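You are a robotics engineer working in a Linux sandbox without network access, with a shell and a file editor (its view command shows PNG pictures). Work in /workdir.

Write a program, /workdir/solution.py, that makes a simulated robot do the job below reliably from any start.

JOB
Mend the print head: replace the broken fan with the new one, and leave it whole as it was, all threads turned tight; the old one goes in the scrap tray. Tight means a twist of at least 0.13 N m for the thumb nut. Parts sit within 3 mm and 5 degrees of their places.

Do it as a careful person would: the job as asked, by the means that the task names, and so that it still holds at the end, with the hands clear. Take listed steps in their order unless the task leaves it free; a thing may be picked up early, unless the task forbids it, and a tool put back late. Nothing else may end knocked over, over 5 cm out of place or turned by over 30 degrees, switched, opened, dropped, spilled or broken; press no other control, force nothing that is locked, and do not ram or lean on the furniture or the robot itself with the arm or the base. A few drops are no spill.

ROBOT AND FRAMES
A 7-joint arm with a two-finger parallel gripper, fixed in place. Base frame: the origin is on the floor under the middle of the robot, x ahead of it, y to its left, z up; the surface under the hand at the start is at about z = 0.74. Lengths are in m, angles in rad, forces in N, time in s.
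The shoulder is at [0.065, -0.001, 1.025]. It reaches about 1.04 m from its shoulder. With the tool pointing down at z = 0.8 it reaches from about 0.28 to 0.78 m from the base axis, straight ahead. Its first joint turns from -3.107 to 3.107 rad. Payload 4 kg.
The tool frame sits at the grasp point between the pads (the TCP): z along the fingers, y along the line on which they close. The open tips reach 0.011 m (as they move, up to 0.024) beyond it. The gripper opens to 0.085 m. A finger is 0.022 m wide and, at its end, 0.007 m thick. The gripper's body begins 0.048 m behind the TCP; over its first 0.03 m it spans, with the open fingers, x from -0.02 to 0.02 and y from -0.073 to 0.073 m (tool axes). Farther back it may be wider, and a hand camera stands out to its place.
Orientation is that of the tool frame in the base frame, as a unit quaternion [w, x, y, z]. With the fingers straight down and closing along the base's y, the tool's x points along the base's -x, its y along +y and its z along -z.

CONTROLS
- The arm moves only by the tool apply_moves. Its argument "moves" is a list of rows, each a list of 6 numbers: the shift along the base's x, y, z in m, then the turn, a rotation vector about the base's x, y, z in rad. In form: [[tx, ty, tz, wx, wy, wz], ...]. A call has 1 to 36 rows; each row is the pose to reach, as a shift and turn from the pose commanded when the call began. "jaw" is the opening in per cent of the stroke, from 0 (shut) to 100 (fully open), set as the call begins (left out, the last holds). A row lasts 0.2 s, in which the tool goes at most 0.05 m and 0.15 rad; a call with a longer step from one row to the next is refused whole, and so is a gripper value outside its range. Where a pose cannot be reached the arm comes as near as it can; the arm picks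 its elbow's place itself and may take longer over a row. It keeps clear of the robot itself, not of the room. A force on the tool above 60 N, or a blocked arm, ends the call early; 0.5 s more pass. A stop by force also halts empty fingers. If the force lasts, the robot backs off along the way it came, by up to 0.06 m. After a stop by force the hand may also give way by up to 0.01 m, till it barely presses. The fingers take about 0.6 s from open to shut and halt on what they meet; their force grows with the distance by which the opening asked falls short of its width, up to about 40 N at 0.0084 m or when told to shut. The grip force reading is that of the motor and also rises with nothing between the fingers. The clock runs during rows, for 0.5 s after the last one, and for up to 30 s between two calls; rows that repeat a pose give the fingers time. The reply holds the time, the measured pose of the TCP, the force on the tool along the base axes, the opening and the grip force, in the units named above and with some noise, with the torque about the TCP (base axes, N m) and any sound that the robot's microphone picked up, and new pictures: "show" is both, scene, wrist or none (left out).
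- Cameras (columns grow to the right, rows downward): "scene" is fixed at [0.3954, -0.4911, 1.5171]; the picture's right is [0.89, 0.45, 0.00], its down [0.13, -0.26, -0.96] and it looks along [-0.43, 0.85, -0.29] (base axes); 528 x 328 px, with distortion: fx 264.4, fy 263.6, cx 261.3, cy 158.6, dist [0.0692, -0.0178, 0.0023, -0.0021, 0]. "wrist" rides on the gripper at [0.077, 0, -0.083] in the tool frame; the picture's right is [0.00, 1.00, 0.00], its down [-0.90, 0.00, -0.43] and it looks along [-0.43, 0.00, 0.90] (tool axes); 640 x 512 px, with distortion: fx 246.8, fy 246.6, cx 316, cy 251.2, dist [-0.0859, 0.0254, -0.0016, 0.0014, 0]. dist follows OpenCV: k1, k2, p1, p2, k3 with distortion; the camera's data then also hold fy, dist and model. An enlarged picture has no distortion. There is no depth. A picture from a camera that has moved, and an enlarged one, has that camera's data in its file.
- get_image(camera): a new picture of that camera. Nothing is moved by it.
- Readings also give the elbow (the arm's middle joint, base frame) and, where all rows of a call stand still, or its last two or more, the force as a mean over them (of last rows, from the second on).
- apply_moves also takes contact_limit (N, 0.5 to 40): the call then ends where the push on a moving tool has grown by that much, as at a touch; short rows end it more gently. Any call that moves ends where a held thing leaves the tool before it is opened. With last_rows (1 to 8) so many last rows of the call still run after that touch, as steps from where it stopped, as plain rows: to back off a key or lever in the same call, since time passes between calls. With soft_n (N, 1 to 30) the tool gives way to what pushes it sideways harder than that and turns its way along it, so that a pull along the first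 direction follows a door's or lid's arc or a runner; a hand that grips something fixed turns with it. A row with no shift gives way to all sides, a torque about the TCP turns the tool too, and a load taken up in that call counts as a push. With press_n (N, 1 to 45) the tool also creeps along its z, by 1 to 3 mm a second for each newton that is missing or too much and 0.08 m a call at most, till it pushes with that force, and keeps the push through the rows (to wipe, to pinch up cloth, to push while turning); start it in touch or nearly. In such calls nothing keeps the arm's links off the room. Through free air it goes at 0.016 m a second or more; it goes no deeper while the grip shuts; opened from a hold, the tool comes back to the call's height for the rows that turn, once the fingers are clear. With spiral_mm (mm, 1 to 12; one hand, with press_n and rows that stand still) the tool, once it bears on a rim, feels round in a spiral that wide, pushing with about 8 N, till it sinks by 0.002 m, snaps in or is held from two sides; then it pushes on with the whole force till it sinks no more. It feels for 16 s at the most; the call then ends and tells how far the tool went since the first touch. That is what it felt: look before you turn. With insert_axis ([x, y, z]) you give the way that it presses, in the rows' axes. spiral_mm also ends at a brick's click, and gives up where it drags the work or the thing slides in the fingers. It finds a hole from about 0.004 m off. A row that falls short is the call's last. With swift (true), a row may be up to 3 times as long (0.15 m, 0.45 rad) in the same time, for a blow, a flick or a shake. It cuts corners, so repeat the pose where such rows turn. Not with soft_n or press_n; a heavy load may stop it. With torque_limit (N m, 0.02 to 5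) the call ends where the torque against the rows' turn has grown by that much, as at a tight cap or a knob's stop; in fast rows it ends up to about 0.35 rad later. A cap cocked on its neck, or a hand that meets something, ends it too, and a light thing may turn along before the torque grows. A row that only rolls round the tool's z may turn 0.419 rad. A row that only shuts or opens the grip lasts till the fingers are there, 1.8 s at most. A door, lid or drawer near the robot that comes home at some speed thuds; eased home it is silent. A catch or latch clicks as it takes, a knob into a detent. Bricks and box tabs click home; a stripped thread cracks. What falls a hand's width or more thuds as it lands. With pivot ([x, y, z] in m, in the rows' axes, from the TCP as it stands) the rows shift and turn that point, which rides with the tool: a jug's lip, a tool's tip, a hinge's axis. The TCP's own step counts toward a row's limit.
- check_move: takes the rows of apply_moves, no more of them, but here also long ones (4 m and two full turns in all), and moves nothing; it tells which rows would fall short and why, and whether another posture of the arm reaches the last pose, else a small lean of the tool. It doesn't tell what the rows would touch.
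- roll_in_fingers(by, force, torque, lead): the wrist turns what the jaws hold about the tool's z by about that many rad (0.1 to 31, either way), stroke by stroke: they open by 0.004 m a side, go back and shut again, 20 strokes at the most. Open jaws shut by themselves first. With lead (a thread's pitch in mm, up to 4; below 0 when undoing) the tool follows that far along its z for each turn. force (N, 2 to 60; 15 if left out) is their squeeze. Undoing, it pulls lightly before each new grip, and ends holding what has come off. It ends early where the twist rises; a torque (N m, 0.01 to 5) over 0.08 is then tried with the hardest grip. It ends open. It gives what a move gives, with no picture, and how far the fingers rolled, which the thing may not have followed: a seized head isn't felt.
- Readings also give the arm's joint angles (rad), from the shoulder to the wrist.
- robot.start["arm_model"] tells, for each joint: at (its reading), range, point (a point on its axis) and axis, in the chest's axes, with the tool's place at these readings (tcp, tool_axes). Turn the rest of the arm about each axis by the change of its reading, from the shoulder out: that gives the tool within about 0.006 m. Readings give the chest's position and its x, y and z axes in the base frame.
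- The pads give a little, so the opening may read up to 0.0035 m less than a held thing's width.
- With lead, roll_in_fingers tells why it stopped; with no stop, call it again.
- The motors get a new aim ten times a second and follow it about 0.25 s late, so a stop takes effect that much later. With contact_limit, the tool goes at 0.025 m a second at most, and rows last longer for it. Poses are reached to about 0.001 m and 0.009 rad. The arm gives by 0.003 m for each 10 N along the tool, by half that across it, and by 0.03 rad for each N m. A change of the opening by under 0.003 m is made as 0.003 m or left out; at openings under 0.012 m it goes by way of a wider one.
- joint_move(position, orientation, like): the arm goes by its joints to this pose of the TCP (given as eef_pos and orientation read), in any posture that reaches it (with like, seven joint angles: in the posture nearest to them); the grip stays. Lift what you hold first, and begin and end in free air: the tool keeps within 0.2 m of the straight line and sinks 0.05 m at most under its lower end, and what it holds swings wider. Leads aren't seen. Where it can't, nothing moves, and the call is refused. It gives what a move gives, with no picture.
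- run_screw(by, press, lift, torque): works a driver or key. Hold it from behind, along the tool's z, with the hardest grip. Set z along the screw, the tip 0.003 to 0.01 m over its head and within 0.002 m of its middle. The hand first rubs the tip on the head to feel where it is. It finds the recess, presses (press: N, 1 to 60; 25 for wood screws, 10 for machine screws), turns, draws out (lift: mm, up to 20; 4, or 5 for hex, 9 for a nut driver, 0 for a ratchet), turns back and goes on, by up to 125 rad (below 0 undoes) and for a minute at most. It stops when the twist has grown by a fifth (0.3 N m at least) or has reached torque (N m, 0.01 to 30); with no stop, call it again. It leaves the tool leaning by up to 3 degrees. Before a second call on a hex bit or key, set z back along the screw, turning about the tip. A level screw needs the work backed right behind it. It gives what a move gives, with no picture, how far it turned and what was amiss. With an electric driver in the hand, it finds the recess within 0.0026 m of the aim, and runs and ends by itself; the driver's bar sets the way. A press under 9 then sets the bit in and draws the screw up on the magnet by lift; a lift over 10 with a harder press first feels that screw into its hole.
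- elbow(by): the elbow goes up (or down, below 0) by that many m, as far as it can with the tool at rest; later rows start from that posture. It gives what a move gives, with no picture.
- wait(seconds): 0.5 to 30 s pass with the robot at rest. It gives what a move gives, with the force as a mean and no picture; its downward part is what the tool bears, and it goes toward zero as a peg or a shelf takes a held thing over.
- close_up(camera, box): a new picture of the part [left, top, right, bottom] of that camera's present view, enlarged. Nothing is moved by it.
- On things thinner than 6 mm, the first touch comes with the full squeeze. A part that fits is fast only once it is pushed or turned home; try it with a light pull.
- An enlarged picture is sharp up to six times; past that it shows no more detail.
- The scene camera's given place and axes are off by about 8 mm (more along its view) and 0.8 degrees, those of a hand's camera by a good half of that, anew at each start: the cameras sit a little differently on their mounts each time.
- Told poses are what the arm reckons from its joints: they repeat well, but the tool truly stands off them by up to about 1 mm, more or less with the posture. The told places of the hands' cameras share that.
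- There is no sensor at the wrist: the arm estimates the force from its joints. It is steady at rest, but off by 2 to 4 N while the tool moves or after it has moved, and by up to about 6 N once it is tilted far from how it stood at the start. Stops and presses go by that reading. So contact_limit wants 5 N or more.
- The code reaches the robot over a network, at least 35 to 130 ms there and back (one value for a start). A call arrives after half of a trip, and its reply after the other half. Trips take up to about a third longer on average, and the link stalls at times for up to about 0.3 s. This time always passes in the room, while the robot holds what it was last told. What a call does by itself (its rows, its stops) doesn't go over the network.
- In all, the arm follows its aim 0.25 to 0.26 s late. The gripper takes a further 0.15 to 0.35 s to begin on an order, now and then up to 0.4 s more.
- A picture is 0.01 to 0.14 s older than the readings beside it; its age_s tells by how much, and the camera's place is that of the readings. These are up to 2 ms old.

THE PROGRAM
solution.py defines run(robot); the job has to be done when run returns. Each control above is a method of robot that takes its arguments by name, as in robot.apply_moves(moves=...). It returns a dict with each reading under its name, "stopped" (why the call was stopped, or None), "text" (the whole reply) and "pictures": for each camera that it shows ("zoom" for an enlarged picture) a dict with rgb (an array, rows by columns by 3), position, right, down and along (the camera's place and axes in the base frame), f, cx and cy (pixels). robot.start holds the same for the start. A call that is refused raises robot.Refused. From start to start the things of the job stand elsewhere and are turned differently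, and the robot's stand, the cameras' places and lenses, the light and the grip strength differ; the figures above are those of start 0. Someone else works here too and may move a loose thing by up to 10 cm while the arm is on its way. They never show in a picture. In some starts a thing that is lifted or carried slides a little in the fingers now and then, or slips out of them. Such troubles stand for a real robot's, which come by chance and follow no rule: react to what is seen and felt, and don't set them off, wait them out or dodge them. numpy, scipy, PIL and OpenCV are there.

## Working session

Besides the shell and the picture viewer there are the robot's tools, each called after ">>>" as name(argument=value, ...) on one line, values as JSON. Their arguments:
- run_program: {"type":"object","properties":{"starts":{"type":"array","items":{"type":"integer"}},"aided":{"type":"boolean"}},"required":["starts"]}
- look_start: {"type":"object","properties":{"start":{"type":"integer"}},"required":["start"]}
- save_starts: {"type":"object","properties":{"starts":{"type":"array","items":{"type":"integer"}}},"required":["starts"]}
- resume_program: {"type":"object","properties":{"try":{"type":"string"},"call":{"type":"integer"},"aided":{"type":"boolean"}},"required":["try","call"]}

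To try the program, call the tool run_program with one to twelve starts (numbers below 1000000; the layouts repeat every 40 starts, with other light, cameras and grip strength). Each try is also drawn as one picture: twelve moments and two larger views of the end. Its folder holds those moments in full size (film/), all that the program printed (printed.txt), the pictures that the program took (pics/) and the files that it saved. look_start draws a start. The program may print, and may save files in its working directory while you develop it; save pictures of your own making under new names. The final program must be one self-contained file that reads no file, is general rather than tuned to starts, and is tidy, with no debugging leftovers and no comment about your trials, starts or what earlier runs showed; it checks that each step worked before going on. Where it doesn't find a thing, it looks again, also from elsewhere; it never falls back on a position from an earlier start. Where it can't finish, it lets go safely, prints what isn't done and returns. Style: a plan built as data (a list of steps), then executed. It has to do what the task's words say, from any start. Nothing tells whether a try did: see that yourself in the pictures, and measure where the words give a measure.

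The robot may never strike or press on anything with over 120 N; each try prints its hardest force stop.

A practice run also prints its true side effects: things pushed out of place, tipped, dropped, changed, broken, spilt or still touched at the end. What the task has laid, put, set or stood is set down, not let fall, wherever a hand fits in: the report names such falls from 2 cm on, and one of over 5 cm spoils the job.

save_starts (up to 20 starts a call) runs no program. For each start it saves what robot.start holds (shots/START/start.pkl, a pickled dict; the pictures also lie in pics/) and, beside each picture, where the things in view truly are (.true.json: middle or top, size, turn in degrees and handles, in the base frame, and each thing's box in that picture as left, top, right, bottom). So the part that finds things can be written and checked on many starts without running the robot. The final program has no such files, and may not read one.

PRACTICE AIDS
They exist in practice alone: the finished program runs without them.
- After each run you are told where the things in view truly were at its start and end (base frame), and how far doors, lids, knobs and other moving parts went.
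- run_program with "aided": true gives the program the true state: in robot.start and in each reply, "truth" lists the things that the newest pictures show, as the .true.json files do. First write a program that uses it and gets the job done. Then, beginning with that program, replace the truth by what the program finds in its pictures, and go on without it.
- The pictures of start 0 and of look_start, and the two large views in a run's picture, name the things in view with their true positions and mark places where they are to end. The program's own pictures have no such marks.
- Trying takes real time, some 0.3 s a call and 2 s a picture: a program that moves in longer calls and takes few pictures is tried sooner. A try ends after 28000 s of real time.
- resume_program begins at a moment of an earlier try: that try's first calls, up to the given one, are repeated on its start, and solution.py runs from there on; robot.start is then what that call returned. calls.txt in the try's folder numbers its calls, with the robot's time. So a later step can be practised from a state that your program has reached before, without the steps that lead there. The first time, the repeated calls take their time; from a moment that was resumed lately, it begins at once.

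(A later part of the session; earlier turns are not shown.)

```bash
cd /workdir && cat src/b_arm.py
```

```text
# ------------------------------------------------------------------ motion

class Arm:
    """Moves the hand through states (x, y, z, yaw, pitch, roll) and tracks the commanded one."""

    def __init__(self, robot):
        self.robot = robot
        model = robot.start["arm_model"]
        shoulder, elbow, wrist = np.array(model["point"])[[1, 3, 5]]
        self.shoulder = shoulder + robot.start["chest position"]
        self.links = np.linalg.norm([elbow - shoulder, wrist - elbow], axis=1)
        self.span = self.links.sum() - 0.02
        self.length = np.linalg.norm(model["tcp"] - wrist)
        self.adopt(robot.start)

    @property
    def hand(self):
        w, x, y, z = self.reading["orientation"]
        tool = Rotation.from_quat([x, y, z, w]).as_matrix()
        return Pose(self.reading["eef_pos"], tool * [-1, 1, -1])

    @property
    def width(self):
        return self.reading["grip_width"]

    @property
    def joints(self):
        return self.reading["joint angles"]

    def adopt(self, reading):
        """Takes the measured pose of a reading for the commanded one."""
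        self.reading = reading
        hand = self.hand
        self.aim = self.state(hand, self.easy_yaw(hand.p) + self.joints[6])

    def easy_yaw(self, point):
        """The hand's yaw at which the last joint is in the middle of its range."""
        x, y, _ = point - self.shoulder
        return np.arctan2(y, x) - np.pi

    def state(self, pose, yaw_near=None):
        yaw, pitch, roll = Rotation.from_matrix(pose.R).as_euler("ZYX")
        yaw_near = self.easy_yaw(pose.p) if yaw_near is None else yaw_near
        return np.r_[pose.p, nearest(yaw, yaw_near), pitch, roll]

    def posture(self, pose):
        """For a pose with the elbow up: the arm's stretch; whether the wrist is well off its
        stops and off the straight position, in which it would flip; the last joint's angle."""
        wrist = pose(UP * self.length)
        (upper, fore), stretch = self.links, np.linalg.norm(wrist - self.shoulder)
        sag = np.arccos(min((fore ** 2 + stretch ** 2 - upper ** 2) / (2 * fore * stretch), 1))
        slope = np.arccos((self.shoulder - wrist)[2] / stretch)
        R = Pose.of(yaw=self.easy_yaw(wrist), pitch=slope - sag).R.T @ pose.R
        supple = abs(np.arctan2(R[1, 2], -R[0, 2])) < 2.0 and np.cos(2.0) < R[2, 2] < np.cos(0.22)
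        return stretch, supple, np.arctan2(-R[2, 1], R[2, 0])

    def reaches(self, pose):
        stretch, supple, twist = self.posture(pose)
        turn = nearest(pose.yaw - self.easy_yaw(pose.p), 0)
        return 0.28 < stretch < self.span and supple and max(abs(twist), abs(turn)) < 2.4

    def eased(self, state):
        """A state with no more of its lean than the wrist can follow."""
        for share in np.linspace(1, 0, 21):
            result = np.r_[state[:4], state[4:] * share]
            if self.posture(Pose.of(*result))[1]:
                break
        return result

    def leaned(self, pose, pivot):
        """The pose, leaned about a point toward the robot as far as the arm's reach needs."""
        axis = np.cross(pose.p - self.shoulder, UP)
        for angle in np.arange(0, 0.8, 0.02):
            result = pose.turned(axis / np.linalg.norm(axis) * angle, pivot)
            if self.posture(result)[0] < self.span:
                return result
        raise Trouble("a place is out of reach")

    def send(self, states, opening=None, **options):
        """Runs one row for each state. Returns why the call was stopped, or None."""
        origin = Pose.of(*self.aim)
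        rows = []
        for pose in (Pose.of(*state) for state in states):
            turn = Rotation.from_matrix(pose.R @ origin.R.T).as_rotvec()
            rows.append(np.r_[pose.p - origin.p, turn].round(6).tolist())
        if opening is not None:
            options["jaw"] = min(100.0, opening / 0.085 * 100)
        self.reading = self.robot.apply_moves(moves=rows, **options)
        self.aim = np.array(states[-1])
        stopped = self.reading["stopped"]
        error = self.state(self.hand, self.aim[3]) - self.aim
        if not stopped and (np.linalg.norm(error[:3]) > 0.008 or abs(error[3:]).max() > 0.08):
            stopped = "the arm fell short"
        if stopped:
            self.adopt(self.reading)
        return stopped

    def follow(self, waypoints, step=0.04, **options):
        """Goes through the states in straight lines. Returns why it stopped, or None."""
        states, last = [], self.aim
        for goal in waypoints:
            change = goal - last
            rows = max(np.linalg.norm(change[:3]) / step, np.linalg.norm(change[3:]) / 0.13)
            if rows > 1e-3:
                states += list(np.linspace(last, goal, int(np.ceil(rows)) + 1)[1:])
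                last = goal
        states.append(last)
        calls = int(np.ceil(max(len(states) / 36, np.ptp(np.array(states)[:, 3]) / 2.2)))
        for part in np.array_split(states, calls):
            stopped = self.send(part, **options)
            if stopped:
                return stopped
        return None

    def fly(self, waypoints, **options):
        """A move through free air, after which the commanded pose is trimmed."""
        stopped = self.follow(waypoints, **options)
        if stopped:
            raise Trouble(stopped)
        error = self.state(self.hand, self.aim[3]) - self.aim
        self.aim = self.aim + error * (0.8 if np.linalg.norm(error[:3]) > 1.2 * MM else 0.4)

    def shift(self, vector):
        self.fly([self.aim + np.r_[vector, 0, 0, 0]], step=0.015)

    def settle(self, pose):
        """Goes to a nearby pose as exactly as the joints allow."""
        for _ in range(4):
            self.fly([self.state(pose, self.aim[3])], step=0.005, contact_limit=12)
            if apart(self.hand.p, pose.p) < 0.4 * MM and abs(self.hand.p[2] - pose.p[2]) < 0.8 * MM:
                break

    def feel(self, shift, force, step=0.004):
        """Moves slowly until the shift is made or something resists. Tells if it did."""
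        stopped = self.follow([self.aim + np.r_[shift, 0, 0, 0]], step, contact_limit=force)
        if stopped and "force" not in stopped:
            raise Trouble(stopped)
        lagging = (self.aim[:3] - self.hand.p) @ shift > 2.5 * MM * np.linalg.norm(shift)
        if lagging:
            self.send([np.r_[self.hand.p, self.aim[3:]]])
        return bool(stopped) or lagging

    def jaw(self, opening):
        self.send([self.aim] * 2, opening)

    def tug(self):
        """Pulls a little at what the fingers grip. Tells if it stayed where it was."""
        start, height = self.aim, self.hand.p[2]
        stopped = self.send([start + [0, 0, 2.5 * MM, 0, 0, 0]] * 2)
        risen = self.hand.p[2] - height
        if stopped or self.send([start]):
            raise Trouble(self.reading["stopped"])
        return risen < 1.3 * MM

    def feel_for_hole(self):
        self.adopt(self.robot.apply_moves(moves=[[0] * 6] * 3, press_n=6, spiral_mm=3))

    def keep_elbow_up(self):
        if abs(self.joints[2]) > 0.45:
            self.adopt(self.robot.elbow(by=0.4))

    def unflip(self, bearing):
        """If the wrist has flipped over, turns it back in free air at a bearing."""
        if self.joints[5] > 0:
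            return
        free = np.r_[self.shoulder[:2], BENCH_HEIGHT + 0.3] + 0.48 * direction(bearing)
        self.follow([self.aim + [0, 0, 0.1, 0, 0, 0], np.r_[free, self.aim[3], 0, 0]])
        x, y, z, w = Rotation.from_euler("yz", [np.pi, self.easy_yaw(free)]).as_quat()
        self.adopt(self.robot.joint_move(position=free.tolist(), orientation=[w, x, y, z],
                                         like=[bearing, 0.5, 0, 1.3, 0, 1.3, 0]))


class Eye:
    """The wrist camera with the correction of its mount."""

    def __init__(self, robot, arm):
        self.robot, self.arm = robot, arm
        self.mount = np.zeros(6)
        self.first = View(robot.start["pictures"]["wrist"], self.mount, [])
        self.first_hand = arm.hand

    def view(self, picture, blockers):
        hand = (self.arm.hand, hand_boxes(self.arm.width))
        return View(picture, self.mount, [hand, *blockers])

    def wide(self, blockers=()):
        return self.view(self.robot.get_image(camera="wrist")["pictures"]["wrist"], blockers)

    def zoom(self, point, radius, blockers=()):
        """An enlarged picture of what lies within a radius of a point."""
        as_at_first = self.first_hand(self.arm.hand.local(point))
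        size = self.first.size
        half = size / 2 * np.clip(2.2 * radius * self.first.scale(as_at_first) / size[1], 0.17, 1)
        middle = np.clip(self.first.project(as_at_first), half, size - half)
        box = [int(edge) for edge in np.r_[middle - half, middle + half]]
        return self.view(self.robot.close_up(camera="wrist", box=box)["pictures"]["zoom"], blockers)

    def calibrate(self, sightings, head):
        """Fits the mount and the head's pose to pairs (told camera, head as the camera saw it)."""
        marks = np.array([[20, 20, 70], [-20, -20, 70], [0, 0, 20]]) * MM
        level = Pose.of(*head.p[:2], BENCH_HEIGHT, head.yaw)
        doubts = np.array([6, 6, 6, 12, 12, 12, 50, 50, 2, 2, 2, 100])

        def misses(x):
            truth = level.nudged(x[6:] * MM)(marks)
            return np.array([(told.nudged(x[:6] * MM) * seen)(marks) - truth
                             for told, seen in sightings]).ravel() / MM

        x = least_squares(lambda x: np.r_[misses(x) / 0.4, x / doubts], np.zeros(12)).x
        self.mount = x[:6] * MM
        return level.nudged(x[6:] * MM), abs(misses(x)).max() * MM


class Bench:
    """A plan of the bench round the head, made from wide pictures.

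    Its layers tell how far a place is from anything but bare mat (room), from the mat's
    rim (inland), and from what may stand beside or behind the mat (headway).
    """

    CELL = 0.004

    def __init__(self, head, views, shoulder):
        self.head = head
        self.axis = spread(0.7, self.CELL)
        local = grid(self.axis, self.axis)
        self.points = head(local)
        off_board = np.max(abs(local - HEAD.centre)[:, :2] - [0.075, 0.083], axis=1)
        border = (off_board > 0.02) & (off_board < 0.05)
        self.mat = np.median(np.vstack([
            view.colours(view.project(self.points[border & view.sees(self.points)]))
            for view in views]), axis=0)
        bare = np.any([self.shows_mat(view, self.points) & view.sees(self.points)
                       for view in views], axis=0)
        square = (len(self.axis), -1)
        labels, _ = ndimage.label(ndimage.median_filter(bare.reshape(square), 3))
        counts = np.bincount(labels.ravel()[border], minlength=2)
        self.bare = labels == counts[1:].argmax() + 1
        land = ndimage.binary_fill_holes(self.bare | (off_board < 0.03).reshape(square))
        toward_robot = head.local(shoulder)[:2] / apart(shoulder, head.p)
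        airy = np.any([ndimage.shift(land, k * toward_robot, order=0) for k in range(0, 100, 4)], 0)
        self.room, self.inland, self.headway = (self.depth(m) for m in (self.bare, land, airy))

    def depth(self, region):
        """How far each cell lies inside a region; negative outside it."""
        return (ndimage.distance_transform_edt(region)
                - ndimage.distance_transform_edt(~region)) * self.CELL

    def shows_mat(self, view, points):
        change = view.colours(view.project(points)) - self.mat
        brightness = change.mean(1)
        hue = np.linalg.norm(change - brightness[:, None], axis=1)
        return (hue < 0.13) & (brightness > -0.7) & (brightness < 0.6)

    def read(self, layer, points):
        cells = np.round((self.head.local(points)[..., :2] - self.axis[0]) / self.CELL)
        i, j = np.clip(cells, 0, len(self.axis) - 1).astype(int).T
        return layer[i, j]

    def halves(self):
        """The middles of the two halves of the bare mat, the one with the head first."""
        points = self.points[self.bare.ravel()]
        order = np.argsort(apart(points, self.head.p))
        return [np.median(half, axis=0) for half in np.array_split(points[order], 2)]
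```

```bash
cd /workdir && sed -n 1,430p src/c_job.py
```

```text
# --------------------------------------------------------------- the parts

STUD_TOP = 70.7 * MM
THREAD_START = 67.3 * MM
STROKE = np.radians(80)
STROKE_LEAD = 0.8 * MM * STROKE / (2 * np.pi)
NUT_RIDGES = 10
JAW_SLACK = 8 * MM
HOVER = 48 * MM
PITCHES = np.arange(-8, 13) / 10
SURE = 0.6

# A way to grip a part: the frame between the pads, with y along their closing; the width there;
# points of the face that a pad bears on; how far the fingertips go past the frame; the level in
# the part that they stay over, if any; and whether the part can go on the studs when gripped so.
Hold = namedtuple("Hold", "frame width face bite flange proper")
Grasp = namedtuple("Grasp", "hand hold")


def holds(height, size, bite, turns, flange=None, roll=0.0, proper=True):
    length, width, depth = np.array(size) * MM
    face = grid(np.linspace(-0.5, 0.5, 11) * length, [0], np.linspace(-0.5, 0.5, 3) * depth)
    return [Hold(Pose.of(0, 0, height * MM, turn, 0, roll), width, face, bite * MM,
                 flange and flange * MM, proper) for turn in turns]


SIDES = QUARTER * np.arange(4)
NUT_HOLDS = [*holds(8.5, (0, 19.4, 9), 6.5, np.arange(24) * np.pi / 12),
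             *holds(6.5, (9, 13, 9), 6.5, [0], roll=QUARTER, proper=False),
             *holds(6.5, (9, 13, 9), 6.5, [0], roll=-QUARTER, proper=False)]
GUARD_HOLDS = [*holds(10.3, (0, 14.5, 11), 5, SIDES + QUARTER / 2, flange=5.3),
               *holds(2, (44, 50.8, 0), 6, SIDES, proper=False)]
FAN_HOLDS = holds(7.5, (44, 50, 11), 5.5, SIDES)
# Ways to shift a grasp, across the fingers and upward, where its usual place is cramped.
LEEWAYS = grid([0, -5 * MM, 5 * MM], [0], [0, 3 * MM, 6 * MM])
NUT_OPENING = NUT_HOLDS[0].width + JAW_SLACK


class Part:
    """A loose thing: how it is gripped, where it belongs, and where it was last seen.

    turn is the hand's yaw to the head while it takes the part off or puts it on.
    """

    def __init__(self, name, shape, boxes, ways=(), turn=0.0, seat=(0, 0, 0)):
        self.name, self.shape, self.boxes, self.holds, self.turn = name, shape, boxes, ways, turn
        self.seat = Pose.of(*np.array(seat) * MM)
        self.corners = np.vstack([piece.corners for piece in shape.pieces])
        self.pose = None
        self.missing, self.tumbled = True, False

    def place(self, pose):
        self.pose, self.missing = pose, False
        self.tumbled = pose.tilt > 0.15

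    def lose(self, pose):
        self.pose, self.missing, self.tumbled = pose, True, True

    def bottom(self, pose):
        return pose(self.corners)[:, 2].min()


class Scene:
    """What is known of the bench, the head and the loose parts."""

    def __init__(self):
        self.head = self.bench = None
        self.held = self.hold = self.grip = None
        self.parts = {part.name: part for part in (
            Part("front nut", NUT, NUT_BOXES, NUT_HOLDS, QUARTER, (-20, -20, 63)),
            Part("rear nut", NUT, NUT_BOXES, NUT_HOLDS, QUARTER, (20, 20, 63)),
            Part("guard", GUARD, GUARD_BOXES, GUARD_HOLDS, QUARTER / 2, (0, 0, 59)),
            Part("broken fan", OLD_FAN, FAN_BOXES, FAN_HOLDS, QUARTER, (0, 0, 44)),
            Part("new fan", NEW_FAN, FAN_BOXES, FAN_HOLDS, QUARTER, (0, 0, 44)),
            Part("scrap tray", TRAY, TRAY_BOXES))}
        self.tray = self.parts["scrap tray"]

    def seat(self, part):
        return self.head * part.seat

    def lift(self, part):
        """How high a part stands over its seat."""
        return part.pose.p[2] - self.seat(part).p[2]

    def on_studs(self, part):
        return (part is not self.held and not part.missing and not part.tumbled
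                and apart(part.pose.p, self.seat(part).p) < 3 * MM)

    def in_tray(self, part):
        if part is self.held or part.missing or self.tray.missing:
            return False
        corners = self.tray.pose.local(part.pose(part.corners))
        return (abs(corners) < np.array([62, 52, 30]) * MM).all()

    def others(self, part):
        return [other for other in self.parts.values()
                if other not in (part, self.held) and not other.missing]

    def solids(self, part=None):
        """Everything on the bench but a part, as poses with boxes."""
        return [(self.head, HEAD_BOXES)] + [(other.pose, other.boxes) for other in self.others(part)]

    def headroom(self, points):
        """How far points have to rise to pass safely over everything."""
        skyline = np.full(len(points), self.head.p[2] + 33 * MM)
        for pose, boxes in self.solids():
            for corners in pose(box_points(boxes, 2)).reshape(-1, 8, 3):
                middle = corners.mean(0)
                aside = apart(points, middle) - apart(corners, middle).max() - 10 * MM
                skyline = np.maximum(skyline, corners[:, 2].max() + 10 * MM - aside.clip(0))
        return max(0.0, (skyline - points[:, 2]).max())

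    def clearance(self, points, part, floor):
        """How near points come to anything but a part that rises over a floor."""
        distances = [self.bench.read(self.bench.headway, points) + 0.4 * (points[:, 2] - floor)]
        for pose, boxes in self.solids(part):
            tall = pose(box_points(boxes, 2))[:, 2].reshape(-1, 8).max(1) > floor + 2 * MM
            distances += list(gaps(boxes[tall], pose.local(points)))
        return np.min(distances)

    def afloat(self, part, pose):
        """Whether nothing would bear a part at a pose."""
        points = pose(box_points(part.boxes))
        return 4 * MM < min(part.bottom(pose) - self.head.p[2], *(
            gaps(boxes, other.local(points)).min() for other, boxes in self.solids(part)))

    def landing(self, part, eye, point):
        """The first place on the line of sight to a point at which a part could rest."""
        line = np.linspace(point, eye, 300)
        feet = line - UP * part.shape.centre[2]
        solid = np.any([gaps(boxes, pose.local(feet)).min(0) < 0
                        for pose, boxes in self.solids(part)], axis=0)
        return line[np.flatnonzero(solid).max(initial=0)]

    def could_lie(self, part, eye, point):
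        """Whether a point is on the bench, and the part's twin is not in line with it."""
        sight = (point - eye) / np.linalg.norm(point - eye)
        ring = point + 1.8 * part.shape.radius * np.array(
            [direction(k * np.pi / 8) for k in range(16)])
        on_bench = (self.bench.read(self.bench.inland, point) > 0
                    or self.bench.read(self.bench.bare, ring).mean() > 0.4)
        twins = [other.pose(other.shape.centre) for other in self.others(part)
                 if other.boxes is part.boxes]
        return on_bench and all(np.linalg.norm(np.cross(twin - eye, sight)) > 0.8 * part.shape.radius
                                for twin in twins)

    def free_spot(self, part, elbow_room, shoulder, reach):
        """The bare place within reach that is nearest to the head and has room round a part."""
        bench = self.bench
        points, room = bench.points[bench.bare.ravel()], bench.room[bench.bare]
        for other in self.others(part):
            room = np.minimum(room, apart(points, other.pose.p) - 1.2 * other.shape.radius)
        lack = (part.shape.radius + elbow_room - room).clip(0)
        exposure = (0.09 - bench.inland[bench.bare]).clip(0)
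        stretch = (apart(points, shoulder) - reach).clip(0)
        return points[np.argmin(apart(points, self.head.p) + 20 * (lack + stretch) + 3 * exposure)]


class Lookout(Scene):
    """Moves the hand over the bench and finds the things on it."""

    def __init__(self, robot):
        super().__init__()
        self.robot = robot
        self.arm = Arm(robot)
        self.eye = Eye(robot, self.arm)
        self.jaw_offsets = [0.0]

    def work_yaw(self, turn, period=np.pi):
        """The easiest yaw of the hand that stands at that turn to the head."""
        return nearest(self.head.yaw + turn, self.arm.easy_yaw(self.head.p), period)

    def bulk(self, opening=None):
        """Points of the hand, and of what it holds, in the hand's frame."""
        points = [hand_points(self.arm.width), hand_points(opening or self.arm.width)]
        return np.vstack(points + ([self.grip(box_points(self.held.boxes))] if self.held else []))

    def travel(self, goal, opening=None):
        """Goes to a pose by a way that clears the head and whatever lies on the bench."""
        self.arm.keep_elbow_up()
        start, end = self.arm.aim, self.arm.state(goal)
        count = max(apart(start[:3], end[:3]) / 0.024, abs(end - start)[3:].max() / 0.25)
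        way = np.array([self.arm.eased(state) for state in np.linspace(start, end, 2 + int(count))])
        if self.head:
            bulk = self.bulk(opening)
            way[:, 2] += [self.headroom(Pose.of(*state)(bulk)) for state in way]
        self.arm.fly([*way, end], step=0.035 if self.held else 0.045, opening=opening)
        self.check_hold()

    def look_at(self, point, height, yaw=None, ahead=0.04, pitch=0.0):
        """Goes to where the camera has a point in plain view."""
        yaw = self.arm.easy_yaw(point) if yaw is None else yaw
        pose = self.arm.leaned(Pose.of(*point, yaw, pitch) * Pose.of(ahead, 0, height), point)
        opening = None if self.held else 0.085
        if self.head:
            pose = pose.raised(self.headroom(pose(self.bulk(opening))))
        self.travel(pose, opening)

    def load(self):
        """The held part as something that blocks the camera's sight."""
        if not self.held:
            return []
        return [(self.arm.hand * self.grip, self.held.boxes + np.tile([-5 * MM, 5 * MM], 3))]

    def check_hold(self):
        if self.held and self.arm.width < self.hold.width / 3:
            raise Trouble(f"the {self.held.name} slipped out of the fingers")

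    # ---- the head and the bench

    def sight_head(self, guess, slack):
        """The head's pose in an enlarged picture, or None, and that picture."""
        blockers = [(guess, HEAD_BOXES[2:]), (guess, STACK_BOXES)]
        view = self.eye.zoom(guess(HEAD.centre), HEAD.radius, blockers)
        turns = [guess.turned(UP * angle, guess.p) for angle in spread(3 * slack, 0.03)]
        start = seek(view, HEAD, turns, flat_grid(slack, search_step(HEAD) / 2))
        match = fit([view], HEAD, start, STANDING)
        return (match.pose if match.share > SURE else None), view

    def find_head(self):
        """Sweeps the bench, keeping out from under the mast at the robot's left."""
        foot = np.r_[self.arm.shoulder[:2], BENCH_HEIGHT]
        points = [foot + reach * direction(bearing) for reach in (0.52, 0.6)
                  for bearing in (1.0, 0.5, 0.0, -0.5, -1.0)]
        for point in sorted(points, key=lambda point: apart(point, self.arm.hand.p)):
            self.look_at(point, 0.34)
            view = self.eye.wide()
            ground = np.median(view.image, axis=(0, 1))
            places = blobs(view, HEAD, BENCH_HEIGHT + HEAD.centre[2], ground)
            for guess in candidates(view, HEAD, places[:12])[:3]:
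                self.head, _ = self.sight_head(guess, 0.012)
                if self.head:
                    self.look_at(self.head.p, 0.34)
                    self.bench = Bench(self.head, [view, self.eye.wide()], self.arm.shoulder)
                    return
        raise Failure("the print head is not to be found")

    def measure_head(self):
        """Looks at the head from all round, which tells its pose and the camera's mount."""
        sightings = []
        for turn, height, ahead, pitch in ((0, 0.18, 0.03, 0), (1.5, 0.13, 0.03, 0),
                                           (0.8, 0.12, 0.05, 0), (0, 0.13, 0.02, 0.3),
                                           (-0.8, 0.12, 0.05, 0), (-1.5, 0.14, 0.04, -0.2)):
            for part in self.parts.values():
                if part.holds and part.name != "new fan":
                    part.place(self.seat(part))
            self.look_at(self.head.p, height, self.work_yaw(0, QUARTER) + turn, ahead, pitch)
            pose, view = self.sight_head(self.head, 0.014 if len(sightings) < 2 else 0.007)
            if pose:
                sightings.append((view.told, view.camera.inverse() * pose))
                self.head, error = self.eye.calibrate(sightings, pose)
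        if len(sightings) < 5 or error > 1.2 * MM:
            raise Trouble("the views of the head do not agree")

    def map_bench(self, wanted=()):
        views = []
        for middle in self.bench.halves():
            self.look_at(middle, 0.3)
            views.append(self.eye.wide(self.load()))
            for part in wanted:
                if part.missing:
                    self.spot_upright(part, views[-1])
        self.bench = Bench(self.head, views, self.arm.shoulder)

    def survey(self, *names):
        wanted = [self.parts[name] for name in names]
        self.map_bench(wanted)
        for part in wanted:
            self.find(part)

    # ---- parts whose place is roughly known

    def measure(self, part, guess, slack):
        """A part's pose near a guess from an enlarged picture, or None if it isn't there."""
        shape = part.shape
        centre = guess(shape.centre)
        blockers = self.load() + (self.solids(part) if part.tumbled else [])
        view = self.eye.zoom(centre, 1.3 * shape.radius + slack + 8 * MM, blockers)
        angles = headings(shape) - headings(shape)[len(headings(shape)) // 2]
        turns = [guess.turned(UP * angle, centre) for angle in angles]
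        match = fit([view], shape, seek(view, shape, turns, flat_grid(slack, search_step(shape) / 2)),
                    LYING)
        return match.pose if match.share > SURE else None

    def measure_on_studs(self, part):
        """The pose of a part that is on the studs, at whatever height, or None if it isn't."""
        shape = part.shape
        guess = Pose.of(*self.seat(part).p[:2], part.pose.p[2], part.pose.yaw)
        view = self.eye.zoom(guess(shape.centre), 1.3 * shape.radius + 12 * MM)
        start = seek(view, shape, [guess], grid([0], [0], spread(6 * MM, MM)))
        match = fit([view], shape, start, SEATED if shape.symmetry else THREADED)
        return match.pose.upright() if match.share > SURE and match.pose.tilt < 0.1 else None

    def confirm(self, part, slack=9 * MM):
        """Measures a part afresh from where the hand is. Tells if it is still there."""
        seated = self.on_studs(part)
        pose = self.measure_on_studs(part) if seated else self.measure(part, part.pose, slack)
        if pose:
            part.place(pose)
        elif seated:
            part.lose(part.pose)
        else:
            part.missing = True
        return not part.missing

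    def measure_grip(self):
        """Measures how the held part sits in the fingers. Tells if it could be made out."""
        shape, hand = self.held.shape, self.arm.hand
        guess, tips = hand * self.grip, hand([0, 0, -0.018])
        view = self.eye.zoom(guess(shape.centre) - UP * 3 * MM, 1.3 * shape.radius + 12 * MM)
        swings = spread(0.3, 0.06) if shape.symmetry else [0.0]
        spins = spread(0.12, 0.12) if shape is GUARD else [0.0]
        poses = [guess.turned(guess.R[:, 2] * spin, guess.p).turned(hand.R[:, 1] * swing, tips)
                 for swing in swings for spin in spins]
        shifts = grid(spread(6 * MM, 1.5 * MM), [0], np.arange(-12, 4, 1.5) * MM) @ hand.R.T
        match = max((fit([view], shape, start, HELD, hand.R)
                     for start in (guess, seek(view, shape, poses, shifts))),
                    key=lambda match: match.merit)
        if match.share > SURE:
            self.grip = hand.inverse() * match.pose
            self.jaw_offsets.append(self.grip(shape.centre)[1])
        return match.share > SURE

    # ---- parts whose place is not known

    def places(self, part, view):
        """Places of a wide picture at which a part may be."""
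        level = self.head.p[2] + part.shape.centre[2]
        places = blobs(view, part.shape, level, self.bench.mat)
        if part.tumbled:
            places = [self.landing(part, view.camera.p, place) for place in places]
        return [place for place in places if self.could_lie(part, view.camera.p, place)]

    def spot_upright(self, part, view):
        for guess in candidates(view, part.shape, self.places(part, view)[:24])[:3]:
            pose = self.measure(part, guess, 6 * MM)
            if pose:
                part.place(pose)
                return

    def spot_tumbled(self, part, view):
        shape, places, glimpses = part.shape, self.places(part, view)[:24], []
        likely = [pose(shape.centre) for pose in candidates(view, shape, places)[:3]]
        likely += [place for place in places[:5]
                   if all(apart(place, other) > 0.3 * shape.radius for other in likely)]
        for place in likely:
            close = self.eye.zoom(place, 1.5 * shape.radius + 15 * MM, self.solids(part))
            glimpses.append((close, glimpse(close, shape, place)))
        for close, matches in sorted(glimpses, key=lambda entry: -entry[1][0].merit)[:3]:
            if part.missing and matches[0].share > 0.5:
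                self.examine(part, close, [match.pose for match in matches])

    def examine(self, part, view, poses):
        """Tells from further views in which of the poses, and how high, a part lies."""
        shape, views = part.shape, [view]
        centre = poses[0](shape.centre)
        for turn in (-1.3, 1.3):
            self.look_at(centre, 0.08, self.arm.easy_yaw(centre) + turn, ahead=0)
            views.append(self.eye.zoom(centre, 1.5 * shape.radius + 15 * MM, self.solids(part)))
        match = max(triangulate(views, shape, poses), key=lambda match: (
            match.merit * (0.6 if self.afloat(part, match.pose) else 1) + 4 * (match.pose.tilt < 0.1)))
        centre = match.pose(shape.centre)
        if match.share > SURE and self.could_lie(part, centre + UP, centre):
            part.place(settled(match.pose, shape, self.head.p[2]))

    def lookouts(self, part):
        """Where to look for a part (point, height, turn), starting at its last place."""
        if part.pose is not None:
            for height, turn in ((0.22, 0), (0.17, 1.2)):
                yield np.r_[part.pose.p[:2], self.head.p[2]], height, turn
        for turn in (0, -1.2, 1.2):
            for middle in self.bench.halves():
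                yield middle, 0.26, turn
            yield self.head.p, 0.17, turn

    def find(self, part):
        """Searches the bench for a part if it is missing."""
        for point, height, turn in self.lookouts(part):
            if not part.missing:
                return
            self.look_at(point, height, self.arm.easy_yaw(point) + turn)
            view = self.eye.wide(self.load())
            if part.tumbled:
                self.spot_tumbled(part, view)
            else:
                self.spot_upright(part, view)
                part.tumbled = part.missing and part is not self.tray
        if part.missing:
            raise Failure(f"the {part.name} is not to be found")


class Handler(Lookout):
    """Picks parts up, however they lie, and sets them down."""

    def __init__(self, robot):
        super().__init__(robot)
        self.shunned = []

    def gripping(self, pose, hold, pitch=0.0):
        """The hand's pose for a hold on a part, with the fingers closing level or nearly so."""
        frame = pose * hold.frame
        roll = np.arcsin(np.clip(frame.R[2, 1], -1, 1))
        offset = Pose.of(0, -np.median(self.jaw_offsets), tip_depth(hold.width) - hold.bite)
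        return Pose.of(*frame.p, frame.yaw, 0, roll) * Pose.of(pitch=pitch) * offset

    def drawbacks(self, part, hand, points, floor):
        """What speaks against a pose of the open hand at a part, apart from the pitch."""
        room = self.clearance(hand(points), part, floor)
        detour = abs(nearest(hand.yaw - self.work_yaw(part.turn), 0))
        failures = sum(apart(hand.p, old.p) < 0.015 and np.trace(hand.R.T @ old.R) > 2.8
                       for old in self.shunned)
        return (np.interp(room / MM, [-4, 0, 1.5, 4, 15], [20, 6, 1.2, 0.3, 0])
                + 0.03 * detour + 1.5 * failures)

    def grasps(self, part):
        """The feasible grasps of a lying part, each with the cost of setting the part upright."""
        pose, floor = part.pose, part.bottom(part.pose)
        for hold in part.holds:
            square = self.gripping(pose, hold)
            if abs(square.R[2, 1]) > 0.45:
                continue
            ahead, aside, up = pose.R[:, 2] @ square.R
            lean = np.arctan2(ahead, up)
            points = hand_points(hold.width + JAW_SLACK)
            for pitch in (*PITCHES, np.clip(lean, PITCHES[0], PITCHES[-1])):
                hand = start = self.gripping(pose, hold, pitch)
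                if hold.flange:
                    sunk = hold.flange - pose.local(hand(points))[:, 2].min()
```

```bash
cd /workdir && sed -n 430,860p src/c_job.py
```

```text
                    sunk = hold.flange - pose.local(hand(points))[:, 2].min()
                    hand = hand.shifted(pose.R[:, 2] * max(sunk, 0))
                hand = hand.raised(max(floor + 2 * MM - hand(points)[:, 2].min(), 0))
                shallow = np.linalg.norm(hand.p - start.p)
                left = np.hypot(abs((lean - pitch + PITCHES + np.pi) % (2 * np.pi) - np.pi).min(), aside)
                regrip = not hold.proper or abs(lean - pitch) + abs(aside) > 0.1
                cost = 0.5 * regrip + 2 * left + 0.2 * abs(pitch) + abs(square.R[2, 1])
                for leeway in LEEWAYS if self.arm.reaches(hand) else ():
                    moved = hand.shifted(direction(hand.yaw) * leeway[0] + UP * leeway[2])
                    x, _, z = moved.local((pose * hold.frame)(hold.face)).T
                    if ((abs(x) < 8 * MM) & (z + tip_depth(hold.width) > 3.5 * MM)).any():
                        yield cost + 40 * (shallow + 2 * abs(leeway).sum()), Grasp(moved, hold)

    def best_grasp(self, part):
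        if self.on_studs(part):
            yaw = self.work_yaw(part.turn)
            hold = part.holds[0]
            pose = Pose.of(*part.pose.p, yaw - hold.frame.yaw)
            if part.shape.symmetry:
                pose = Pose.of(*pose.p, nearest(part.pose.yaw, pose.yaw, QUARTER))
            return Grasp(self.gripping(pose, hold), hold)
        best, least = None, 20.0
        for cost, grasp in sorted(self.grasps(part), key=lambda entry: entry[0]):
            if cost < least:
                points = hand_points(grasp.hold.width + JAW_SLACK)
                cost += self.drawbacks(part, grasp.hand, points, part.bottom(part.pose))
            if cost < least:
                best, least = grasp, cost
        if best is None:
            raise Failure(f"the fingers cannot get at the {part.name}")
        return best

    def approach(self, part):
        """Brings the open hand over a part and measures it from there. Returns the grasp."""
        for _ in range(5):
            self.find(part)
            planned = self.best_grasp(part)
            self.travel(planned.hand.backed(HOVER), planned.hold.width + JAW_SLACK)
            if self.confirm(part):
                grasp = self.best_grasp(part)
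                if (apart(grasp.hand.p, planned.hand.p) < 6 * MM
                        and np.trace(grasp.hand.R.T @ planned.hand.R) > 2.85
                        and grasp.hold.width == planned.hold.width):
                    return grasp
        raise Trouble(f"the {part.name} is not where it was seen")

    def straddle(self, part, hand):
        """Lowers the open fingers round a part."""
        self.shunned.append(hand)
        self.arm.settle(hand.backed(0.02))
        touched = self.arm.feel(-hand.R[:, 2] * 0.02, 8, step=0.005)
        if touched and hand.local(self.arm.hand.p)[2] > 2.5 * MM:
            raise Trouble(f"the fingers met something on the way to the {part.name}")
        self.shunned.pop()

    def pick_up(self, part):
        hand, hold = self.approach(part)
        if part.shape is NUT and self.on_studs(part):
            self.unscrew(part)
            return
        height = 0.01 + (STUD_TOP - self.head.local(part.pose.p)[2] if self.on_studs(part) else 0)
        self.straddle(part, hand)
        self.arm.jaw(0)
        self.held, self.hold, self.grip = part, hold, self.arm.hand.inverse() * part.pose
        if abs(self.arm.width - hold.width) > 3 * MM or self.arm.feel(UP * max(height, 0.01), 20):
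            self.shunned.append(hand)
            self.let_go(part.pose)
            part.lose(part.pose)
            raise Trouble(f"the {part.name} did not come up in the fingers")
        self.check_hold()

    def well_held(self):
        """Whether the held part is gripped the way it has to be for the studs."""
        return self.hold.proper and self.grip.tilt < 0.12

    def take(self, part):
        """Gets a part squarely into the hand, setting it down and gripping it anew as needed."""
        for _ in range(5):
            if self.held is not part:
                self.pick_up(part)
            if self.well_held():
                return
            self.park()
        raise Trouble(f"the {part.name} does not come upright")

    def let_go(self, pose):
        """Opens the fingers and draws them off the held part, which is at the pose."""
        part, self.held = self.held, None
        if pose.tilt < (0.5 if part.shape.symmetry else 0.2):
            part.place(Pose.of(*pose(part.shape.centre)[:2], part.bottom(pose), pose.yaw))
        else:
            part.lose(pose)
        self.arm.jaw(max(self.arm.width, self.hold.width) + JAW_SLACK)
        self.arm.shift(self.arm.hand.R[:, 2] * HOVER)

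    def putting(self, point):
        """The hand's pose that brings the held part down on a point as upright as can be."""
        part, best, least = self.held, None, np.inf
        points = hand_points(self.hold.width + JAW_SLACK)
        level = np.clip(-np.arctan2(self.grip.R[0, 2], self.grip.R[2, 2]), PITCHES[0], PITCHES[-1])
        for pitch in (level, *PITCHES):
            for turn in spread(2.1, 0.3):
                hand = Pose.of(yaw=self.work_yaw(part.turn) + turn, pitch=pitch)
                pose = hand * self.grip
                lowest = min(part.bottom(pose), hand(points)[:, 2].min() - MM)
                hand = hand.shifted(point - [*pose(part.shape.centre)[:2], lowest])
                cost = 2 * pose.tilt + 0.1 * abs(pitch) + 40 * (part.bottom(pose) - lowest)
                if cost < least and self.arm.reaches(hand):
                    cost += self.drawbacks(part, hand, points, point[2])
                    if cost < least:
                        best, least = hand, cost
        if best is None:
            raise Failure(f"the place for the {part.name} is out of reach")
        return best

    def lower(self, hand, height):
        """Lowers the hand from a height over a pose until it bears. Returns how high it stayed."""
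        if not self.arm.feel(-UP * (height + 4 * MM), 6, step=0.003):
            self.arm.feel(-UP * 5 * MM, 6, step=0.002)
        self.check_hold()
        return self.arm.hand.p[2] - hand.p[2]

    def set_down(self, point):
        self.measure_grip()
        hand = self.putting(point)
        self.travel(hand.raised(0.02))
        stayed = self.lower(hand, 0.02)
        if stayed > 0.013:
            self.shunned.append(hand)
            raise Trouble(f"something is in the way of the {self.held.name}")
        # The squeeze is eased first: a part that has ridden up between the pads slides down them.
        self.arm.jaw(self.arm.width)
        self.let_go(hand * self.grip)

    def park(self):
        """Sets the held part down on a bare place of the mat."""
        part = self.held
        for _ in range(3):
            point = self.free_spot(part, 0.032 if self.well_held() else 0.06,
                                   self.arm.shoulder, self.arm.span - 0.03)
            self.travel(self.putting(point).raised(0.055))
            view = self.eye.wide(self.load())
            patch = flat_grid(part.shape.radius + 0.01, 3 * MM)
            patch = point + patch[apart(patch, 0) < patch.max()]
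            if (view.sees(patch) & ~self.bench.shows_mat(view, patch)).mean() < 0.06:
                break
            self.map_bench()
        self.set_down(point)
        if not part.missing:
            self.confirm(part)

    def over_studs(self, part, height, yaw):
        """Lowers the held part toward a height on the studs until it bears on something.

        Returns how high over that it stayed.
        """
        seat = self.seat(part)
        drop = STUD_TOP + 6 * MM - height
        pose = Pose.of(*seat.p[:2], self.head.p[2] + height, yaw + self.grip.yaw)
        if part.shape.symmetry:
            pose = Pose.of(*pose.p, nearest(seat.yaw, pose.yaw, QUARTER))
        self.travel((pose * self.grip.inverse()).raised(drop + 8 * MM))
        if not self.measure_grip() or not self.well_held():
            self.park()
            raise Trouble(f"the {part.name} has shifted in the fingers")
        hand = pose * self.grip.inverse()
        self.arm.settle(hand.raised(drop))
        return hand, self.lower(hand, drop)

    # ---- the threads

    def around(self, nut, yaw, lift):
        """The hand's state with the fingers round a nut that is so far up its stud."""
        pose = Pose.of(*self.seat(nut).raised(lift).p, yaw)
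        return self.arm.state(self.gripping(pose, nut.holds[0]))

    def stroke_yaws(self):
        """The ends of the stroke in which the fingers clear the guard's knob."""
        middle = self.work_yaw(QUARTER / 2)
        return middle - STROKE / 2, middle + STROKE / 2

    def stroke(self, nut, yaw, lifts, shut, pull=0.0):
        """Shuts or opens the jaws, then turns the hand about a stud to a yaw."""
        yaws = np.linspace(self.arm.aim[3], yaw, 5)
        states = [self.around(nut, *row) for row in zip(yaws, np.linspace(*lifts, 5))]
        if np.linalg.norm((self.arm.aim - states[0])[:3]) < 0.3 * MM:
            del states[0]
        if pull:
            states.append(states[-1] + [0, 0, pull, 0, 0, 0])
        stopped = self.arm.send([self.arm.aim, *states], 0 if shut else NUT_OPENING)
        if stopped:
            raise Trouble(stopped)

    def engage(self, nut, yaw):
        """Puts the open fingers round a nut that was just measured on its stud."""
        lift = max(self.lift(nut), 0.0)
        hand = Pose.of(*self.around(nut, yaw, lift))
        self.travel(hand.raised(0.02), NUT_OPENING)
        self.straddle(nut, hand)
        return lift

    def unscrew(self, nut):
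        """Turns a nut off its stud, with a light pull after each stroke, and lifts it."""
        low, high = self.stroke_yaws()
        lift = self.engage(nut, low)
        for _ in range(45):
            height = self.arm.hand.p[2]
            lifts = lift, max(lift, min(lift + STROKE_LEAD, 5.4 * MM))
            self.stroke(nut, high, lifts, shut=True, pull=2 * MM)
            lift = lifts[1]
            if self.arm.hand.p[2] - height > 1.3 * MM:
                self.held, self.hold = nut, nut.holds[0]
                self.grip = self.gripping(Pose.of(), self.hold).inverse()
                if not self.arm.feel(UP * 0.012, 12):
                    self.check_hold()
                    return
                self.held = None
            self.stroke(nut, low, (lift, lift), shut=False)
        raise Trouble(f"the {nut.name} does not come off")

    def start_thread(self, nut):
        """Sets the held nut on its stud so that the thread holds it."""
        _, stayed = self.over_studs(nut, THREAD_START, self.stroke_yaws()[1])
        if stayed > 0.8 * MM:
            self.arm.feel_for_hole()
        start = Pose.of(*self.arm.aim)
        turns = [start.turned(-UP * angle, self.seat(nut).p) for angle in np.linspace(0, STROKE, 12)]
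        stopped = self.arm.send([self.arm.state(pose.raised(-0.8 * MM)) for pose in turns])
        self.check_hold()
        if stopped or not self.arm.tug():
            self.arm.feel(UP * 0.012, 12)
            raise Trouble(f"the {nut.name} does not catch the thread")
        self.let_go(self.seat(nut).raised(THREAD_START - nut.seat.p[2]))

    def run_down(self, nut):
        """Turns a nut down its stud until it is about to meet the guard."""
        low, high = self.stroke_yaws()
        lift = self.engage(nut, high)
        for _ in range(int(min(lift, 5 * MM) / STROKE_LEAD)):
            self.stroke(nut, low, (lift, lift - STROKE_LEAD), shut=True)
            lift -= STROKE_LEAD
            self.stroke(nut, high, (lift, lift), shut=False)
        self.arm.shift(UP * HOVER)
        nut.place(self.seat(nut).raised(lift))

    def wrench(self, nut):
        """One slow tightening stroke. Tells if the nut stood still all through it.

        The pads then ride over its ridges, which forces the jaws apart at even
        intervals and takes a twist well over the one asked for.
        """
        low, high = self.stroke_yaws()
        yaws, widths = np.linspace(high, low, 13), []
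        self.arm.send([self.around(nut, high, 0)] * 2, 0)
        for yaw in yaws:
            stopped = self.arm.send([self.around(nut, yaw, 0)])
            if stopped or abs(self.arm.width - nut.holds[0].width) > 3 * MM:
                raise Trouble(stopped or f"the fingers missed the {nut.name}")
            widths.append(self.arm.width)
        self.stroke(nut, high, (0, 0), shut=False)
        waves = np.c_[np.ones(len(yaws)), np.cos(NUT_RIDGES * yaws), np.sin(NUT_RIDGES * yaws)]
        ripple = waves @ np.linalg.lstsq(waves, widths, rcond=None)[0]
        return np.ptp(ripple) > 0.5 * MM and np.std(widths - ripple) < 0.6 * np.std(ripple)


# ----------------------------------------------------------------- the job

class Job(Handler):
    """The steps of the plan. Each goes on from whatever state the parts are in."""

    def put_aside(self, name):
        part = self.parts[name]
        for _ in range(4):
            if self.held is not part:
                self.find(part)
                if not part.tumbled and part.pose.p[2] < self.head.p[2] + 2 * MM:
                    return
                self.pick_up(part)
            self.park()
        raise Trouble(f"the {part.name} does not come to lie flat")

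    def scrap(self, name):
        fan, tray = self.parts[name], self.tray
        if self.held is not fan:
            self.find(fan)
        if not self.in_tray(fan):
            self.take(fan)
            for _ in range(4):
                self.find(tray)
                self.travel(self.putting(tray.pose([0, 0, 4 * MM])).raised(0.075))
                if self.confirm(tray, 0.018):
                    self.set_down(tray.pose([0, 0, 4 * MM]))
                    break
        self.check_scrap(fan)

    def check_scrap(self, fan):
        self.look_at(self.tray.pose.p, 0.11, ahead=0)
        if not self.confirm(self.tray, 0.018):
            self.find(self.tray)
        if self.held is fan or fan.missing or not self.confirm(fan) or not self.in_tray(fan):
            raise Trouble(f"the {fan.name} is not seen in the scrap tray")

    def mount(self, name):
        part = self.parts[name]
        if self.held is not part:
            self.find(part)
        if not self.on_studs(part) or self.lift(part) > 1.5 * MM:
            self.take(part)
            hand, stayed = self.over_studs(part, part.seat.p[2], self.work_yaw(part.turn))
            length = STUD_TOP - part.seat.p[2]
            if stayed > 0.6 * length:
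                self.arm.feel_for_hole()
                stayed = self.lower(hand, self.arm.hand.p[2] - hand.p[2])
            if stayed > 0.6 * length:
                self.arm.feel(UP * 0.012, 20)
                raise Trouble(f"the {part.name} does not go on the studs")
            self.let_go((hand * self.grip).upright())
        else:
            self.approach(part)
        if not self.confirm(part) or abs(self.lift(part)) > 1.5 * MM:
            raise Trouble(f"the {part.name} does not sit flat on the head")

    def screw_on(self, name):
        nut = self.parts[name]
        if self.held is not nut:
            self.find(nut)
        if not self.on_studs(nut):
            self.take(nut)
            self.start_thread(nut)
        self.approach(nut)
        while self.on_studs(nut) and self.lift(nut) > 1.5 * MM:
            before = self.lift(nut)
            self.run_down(nut)
            self.approach(nut)
            if self.on_studs(nut) and self.lift(nut) > max(before - 1.5 * MM, 1.5 * MM):
                self.unscrew(nut)
        if not self.on_studs(nut):
            raise Trouble(f"the {nut.name} did not run down its stud")

    def tighten(self, name):
        nut = self.parts[name]
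        self.screw_on(name)
        self.engage(nut, self.stroke_yaws()[1])
        if not any(self.wrench(nut) for _ in range(16)):
            raise Trouble(f"the {nut.name} does not get tight")
        self.arm.shift(UP * HOVER)

    def inspect(self, *names):
        self.look_at(self.seat(self.parts["guard"]).p, 0.07, self.work_yaw(-QUARTER / 2), ahead=0)
        for part in (self.parts[name] for name in names):
            if not self.confirm(part) or abs(self.lift(part)) > 1.5 * MM:
                raise Failure(f"the {part.name} is not seen in its place")

    def withdraw(self):
        self.look_at(self.head.p, 0.22, ahead=0.08)

    def recover(self):
        """After trouble: notes a lost part, and draws the hand clear."""
        if self.held and self.arm.width < self.hold.width / 3:
            self.held.lose(self.arm.hand * self.grip)
            self.held = None
        elif not self.held and self.arm.reading["finger_force"] > 5:
            self.arm.jaw(self.arm.width + JAW_SLACK)
        self.arm.follow([self.arm.aim + np.r_[self.arm.hand.R[:, 2] * 0.02, 0, 0, 0]], 0.01)
        if self.head:
            self.arm.unflip(self.arm.easy_yaw(self.head.p) + np.pi)

    def give_up(self):
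        """Sets down what the hand holds and takes the hand away."""
        self.recover()
        if self.held:
            self.park()
        if self.head:
            self.withdraw()


Step = namedtuple("Step", "what action arguments")

PLAN = [
    Step("find the print head", Job.find_head, ()),
    Step("measure the print head", Job.measure_head, ()),
    Step("find the scrap tray and the new fan", Job.survey, ("scrap tray", "new fan")),
    Step("take off the front thumb nut", Job.put_aside, ("front nut",)),
    Step("take off the rear thumb nut", Job.put_aside, ("rear nut",)),
    Step("take off the fan guard", Job.put_aside, ("guard",)),
    Step("put the broken fan in the scrap tray", Job.scrap, ("broken fan",)),
    Step("put the new fan on the studs", Job.mount, ("new fan",)),
    Step("put the fan guard back", Job.mount, ("guard",)),
    Step("screw on the front thumb nut", Job.screw_on, ("front nut",)),
    Step("screw on the rear thumb nut", Job.screw_on, ("rear nut",)),
    Step("tighten the front thumb nut", Job.tighten, ("front nut",)),
    Step("tighten the rear thumb nut", Job.tighten, ("rear nut",)),
    Step("check that the broken fan is in the tray", Job.scrap, ("broken fan",)),
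    Step("check the print head", Job.inspect, ("front nut", "rear nut")),
    Step("take the hand away", Job.withdraw, ()),
]
ATTEMPTS = 8


def perform(job, step):
    for _ in range(ATTEMPTS):
        try:
            return step.action(job, *step.arguments)
        except (Trouble, job.robot.Refused) as trouble:
            print(f"{step.what}: {trouble}")
            job.recover()
    raise Failure("every attempt failed")


def run(robot):
    job = Job(robot)
    for index, step in enumerate(PLAN):
        try:
            perform(job, step)
        except (Failure, robot.Refused) as failure:
            print(f"Stopped: {failure}.")
            print("Not done: " + "; ".join(left.what for left in PLAN[index:]) + ".")
            try:
                job.give_up()
            except (Trouble, Failure, robot.Refused) as trouble:
                print(f"The hand could not be cleared: {trouble}.")
            return
    print("The print head is mended.")
```

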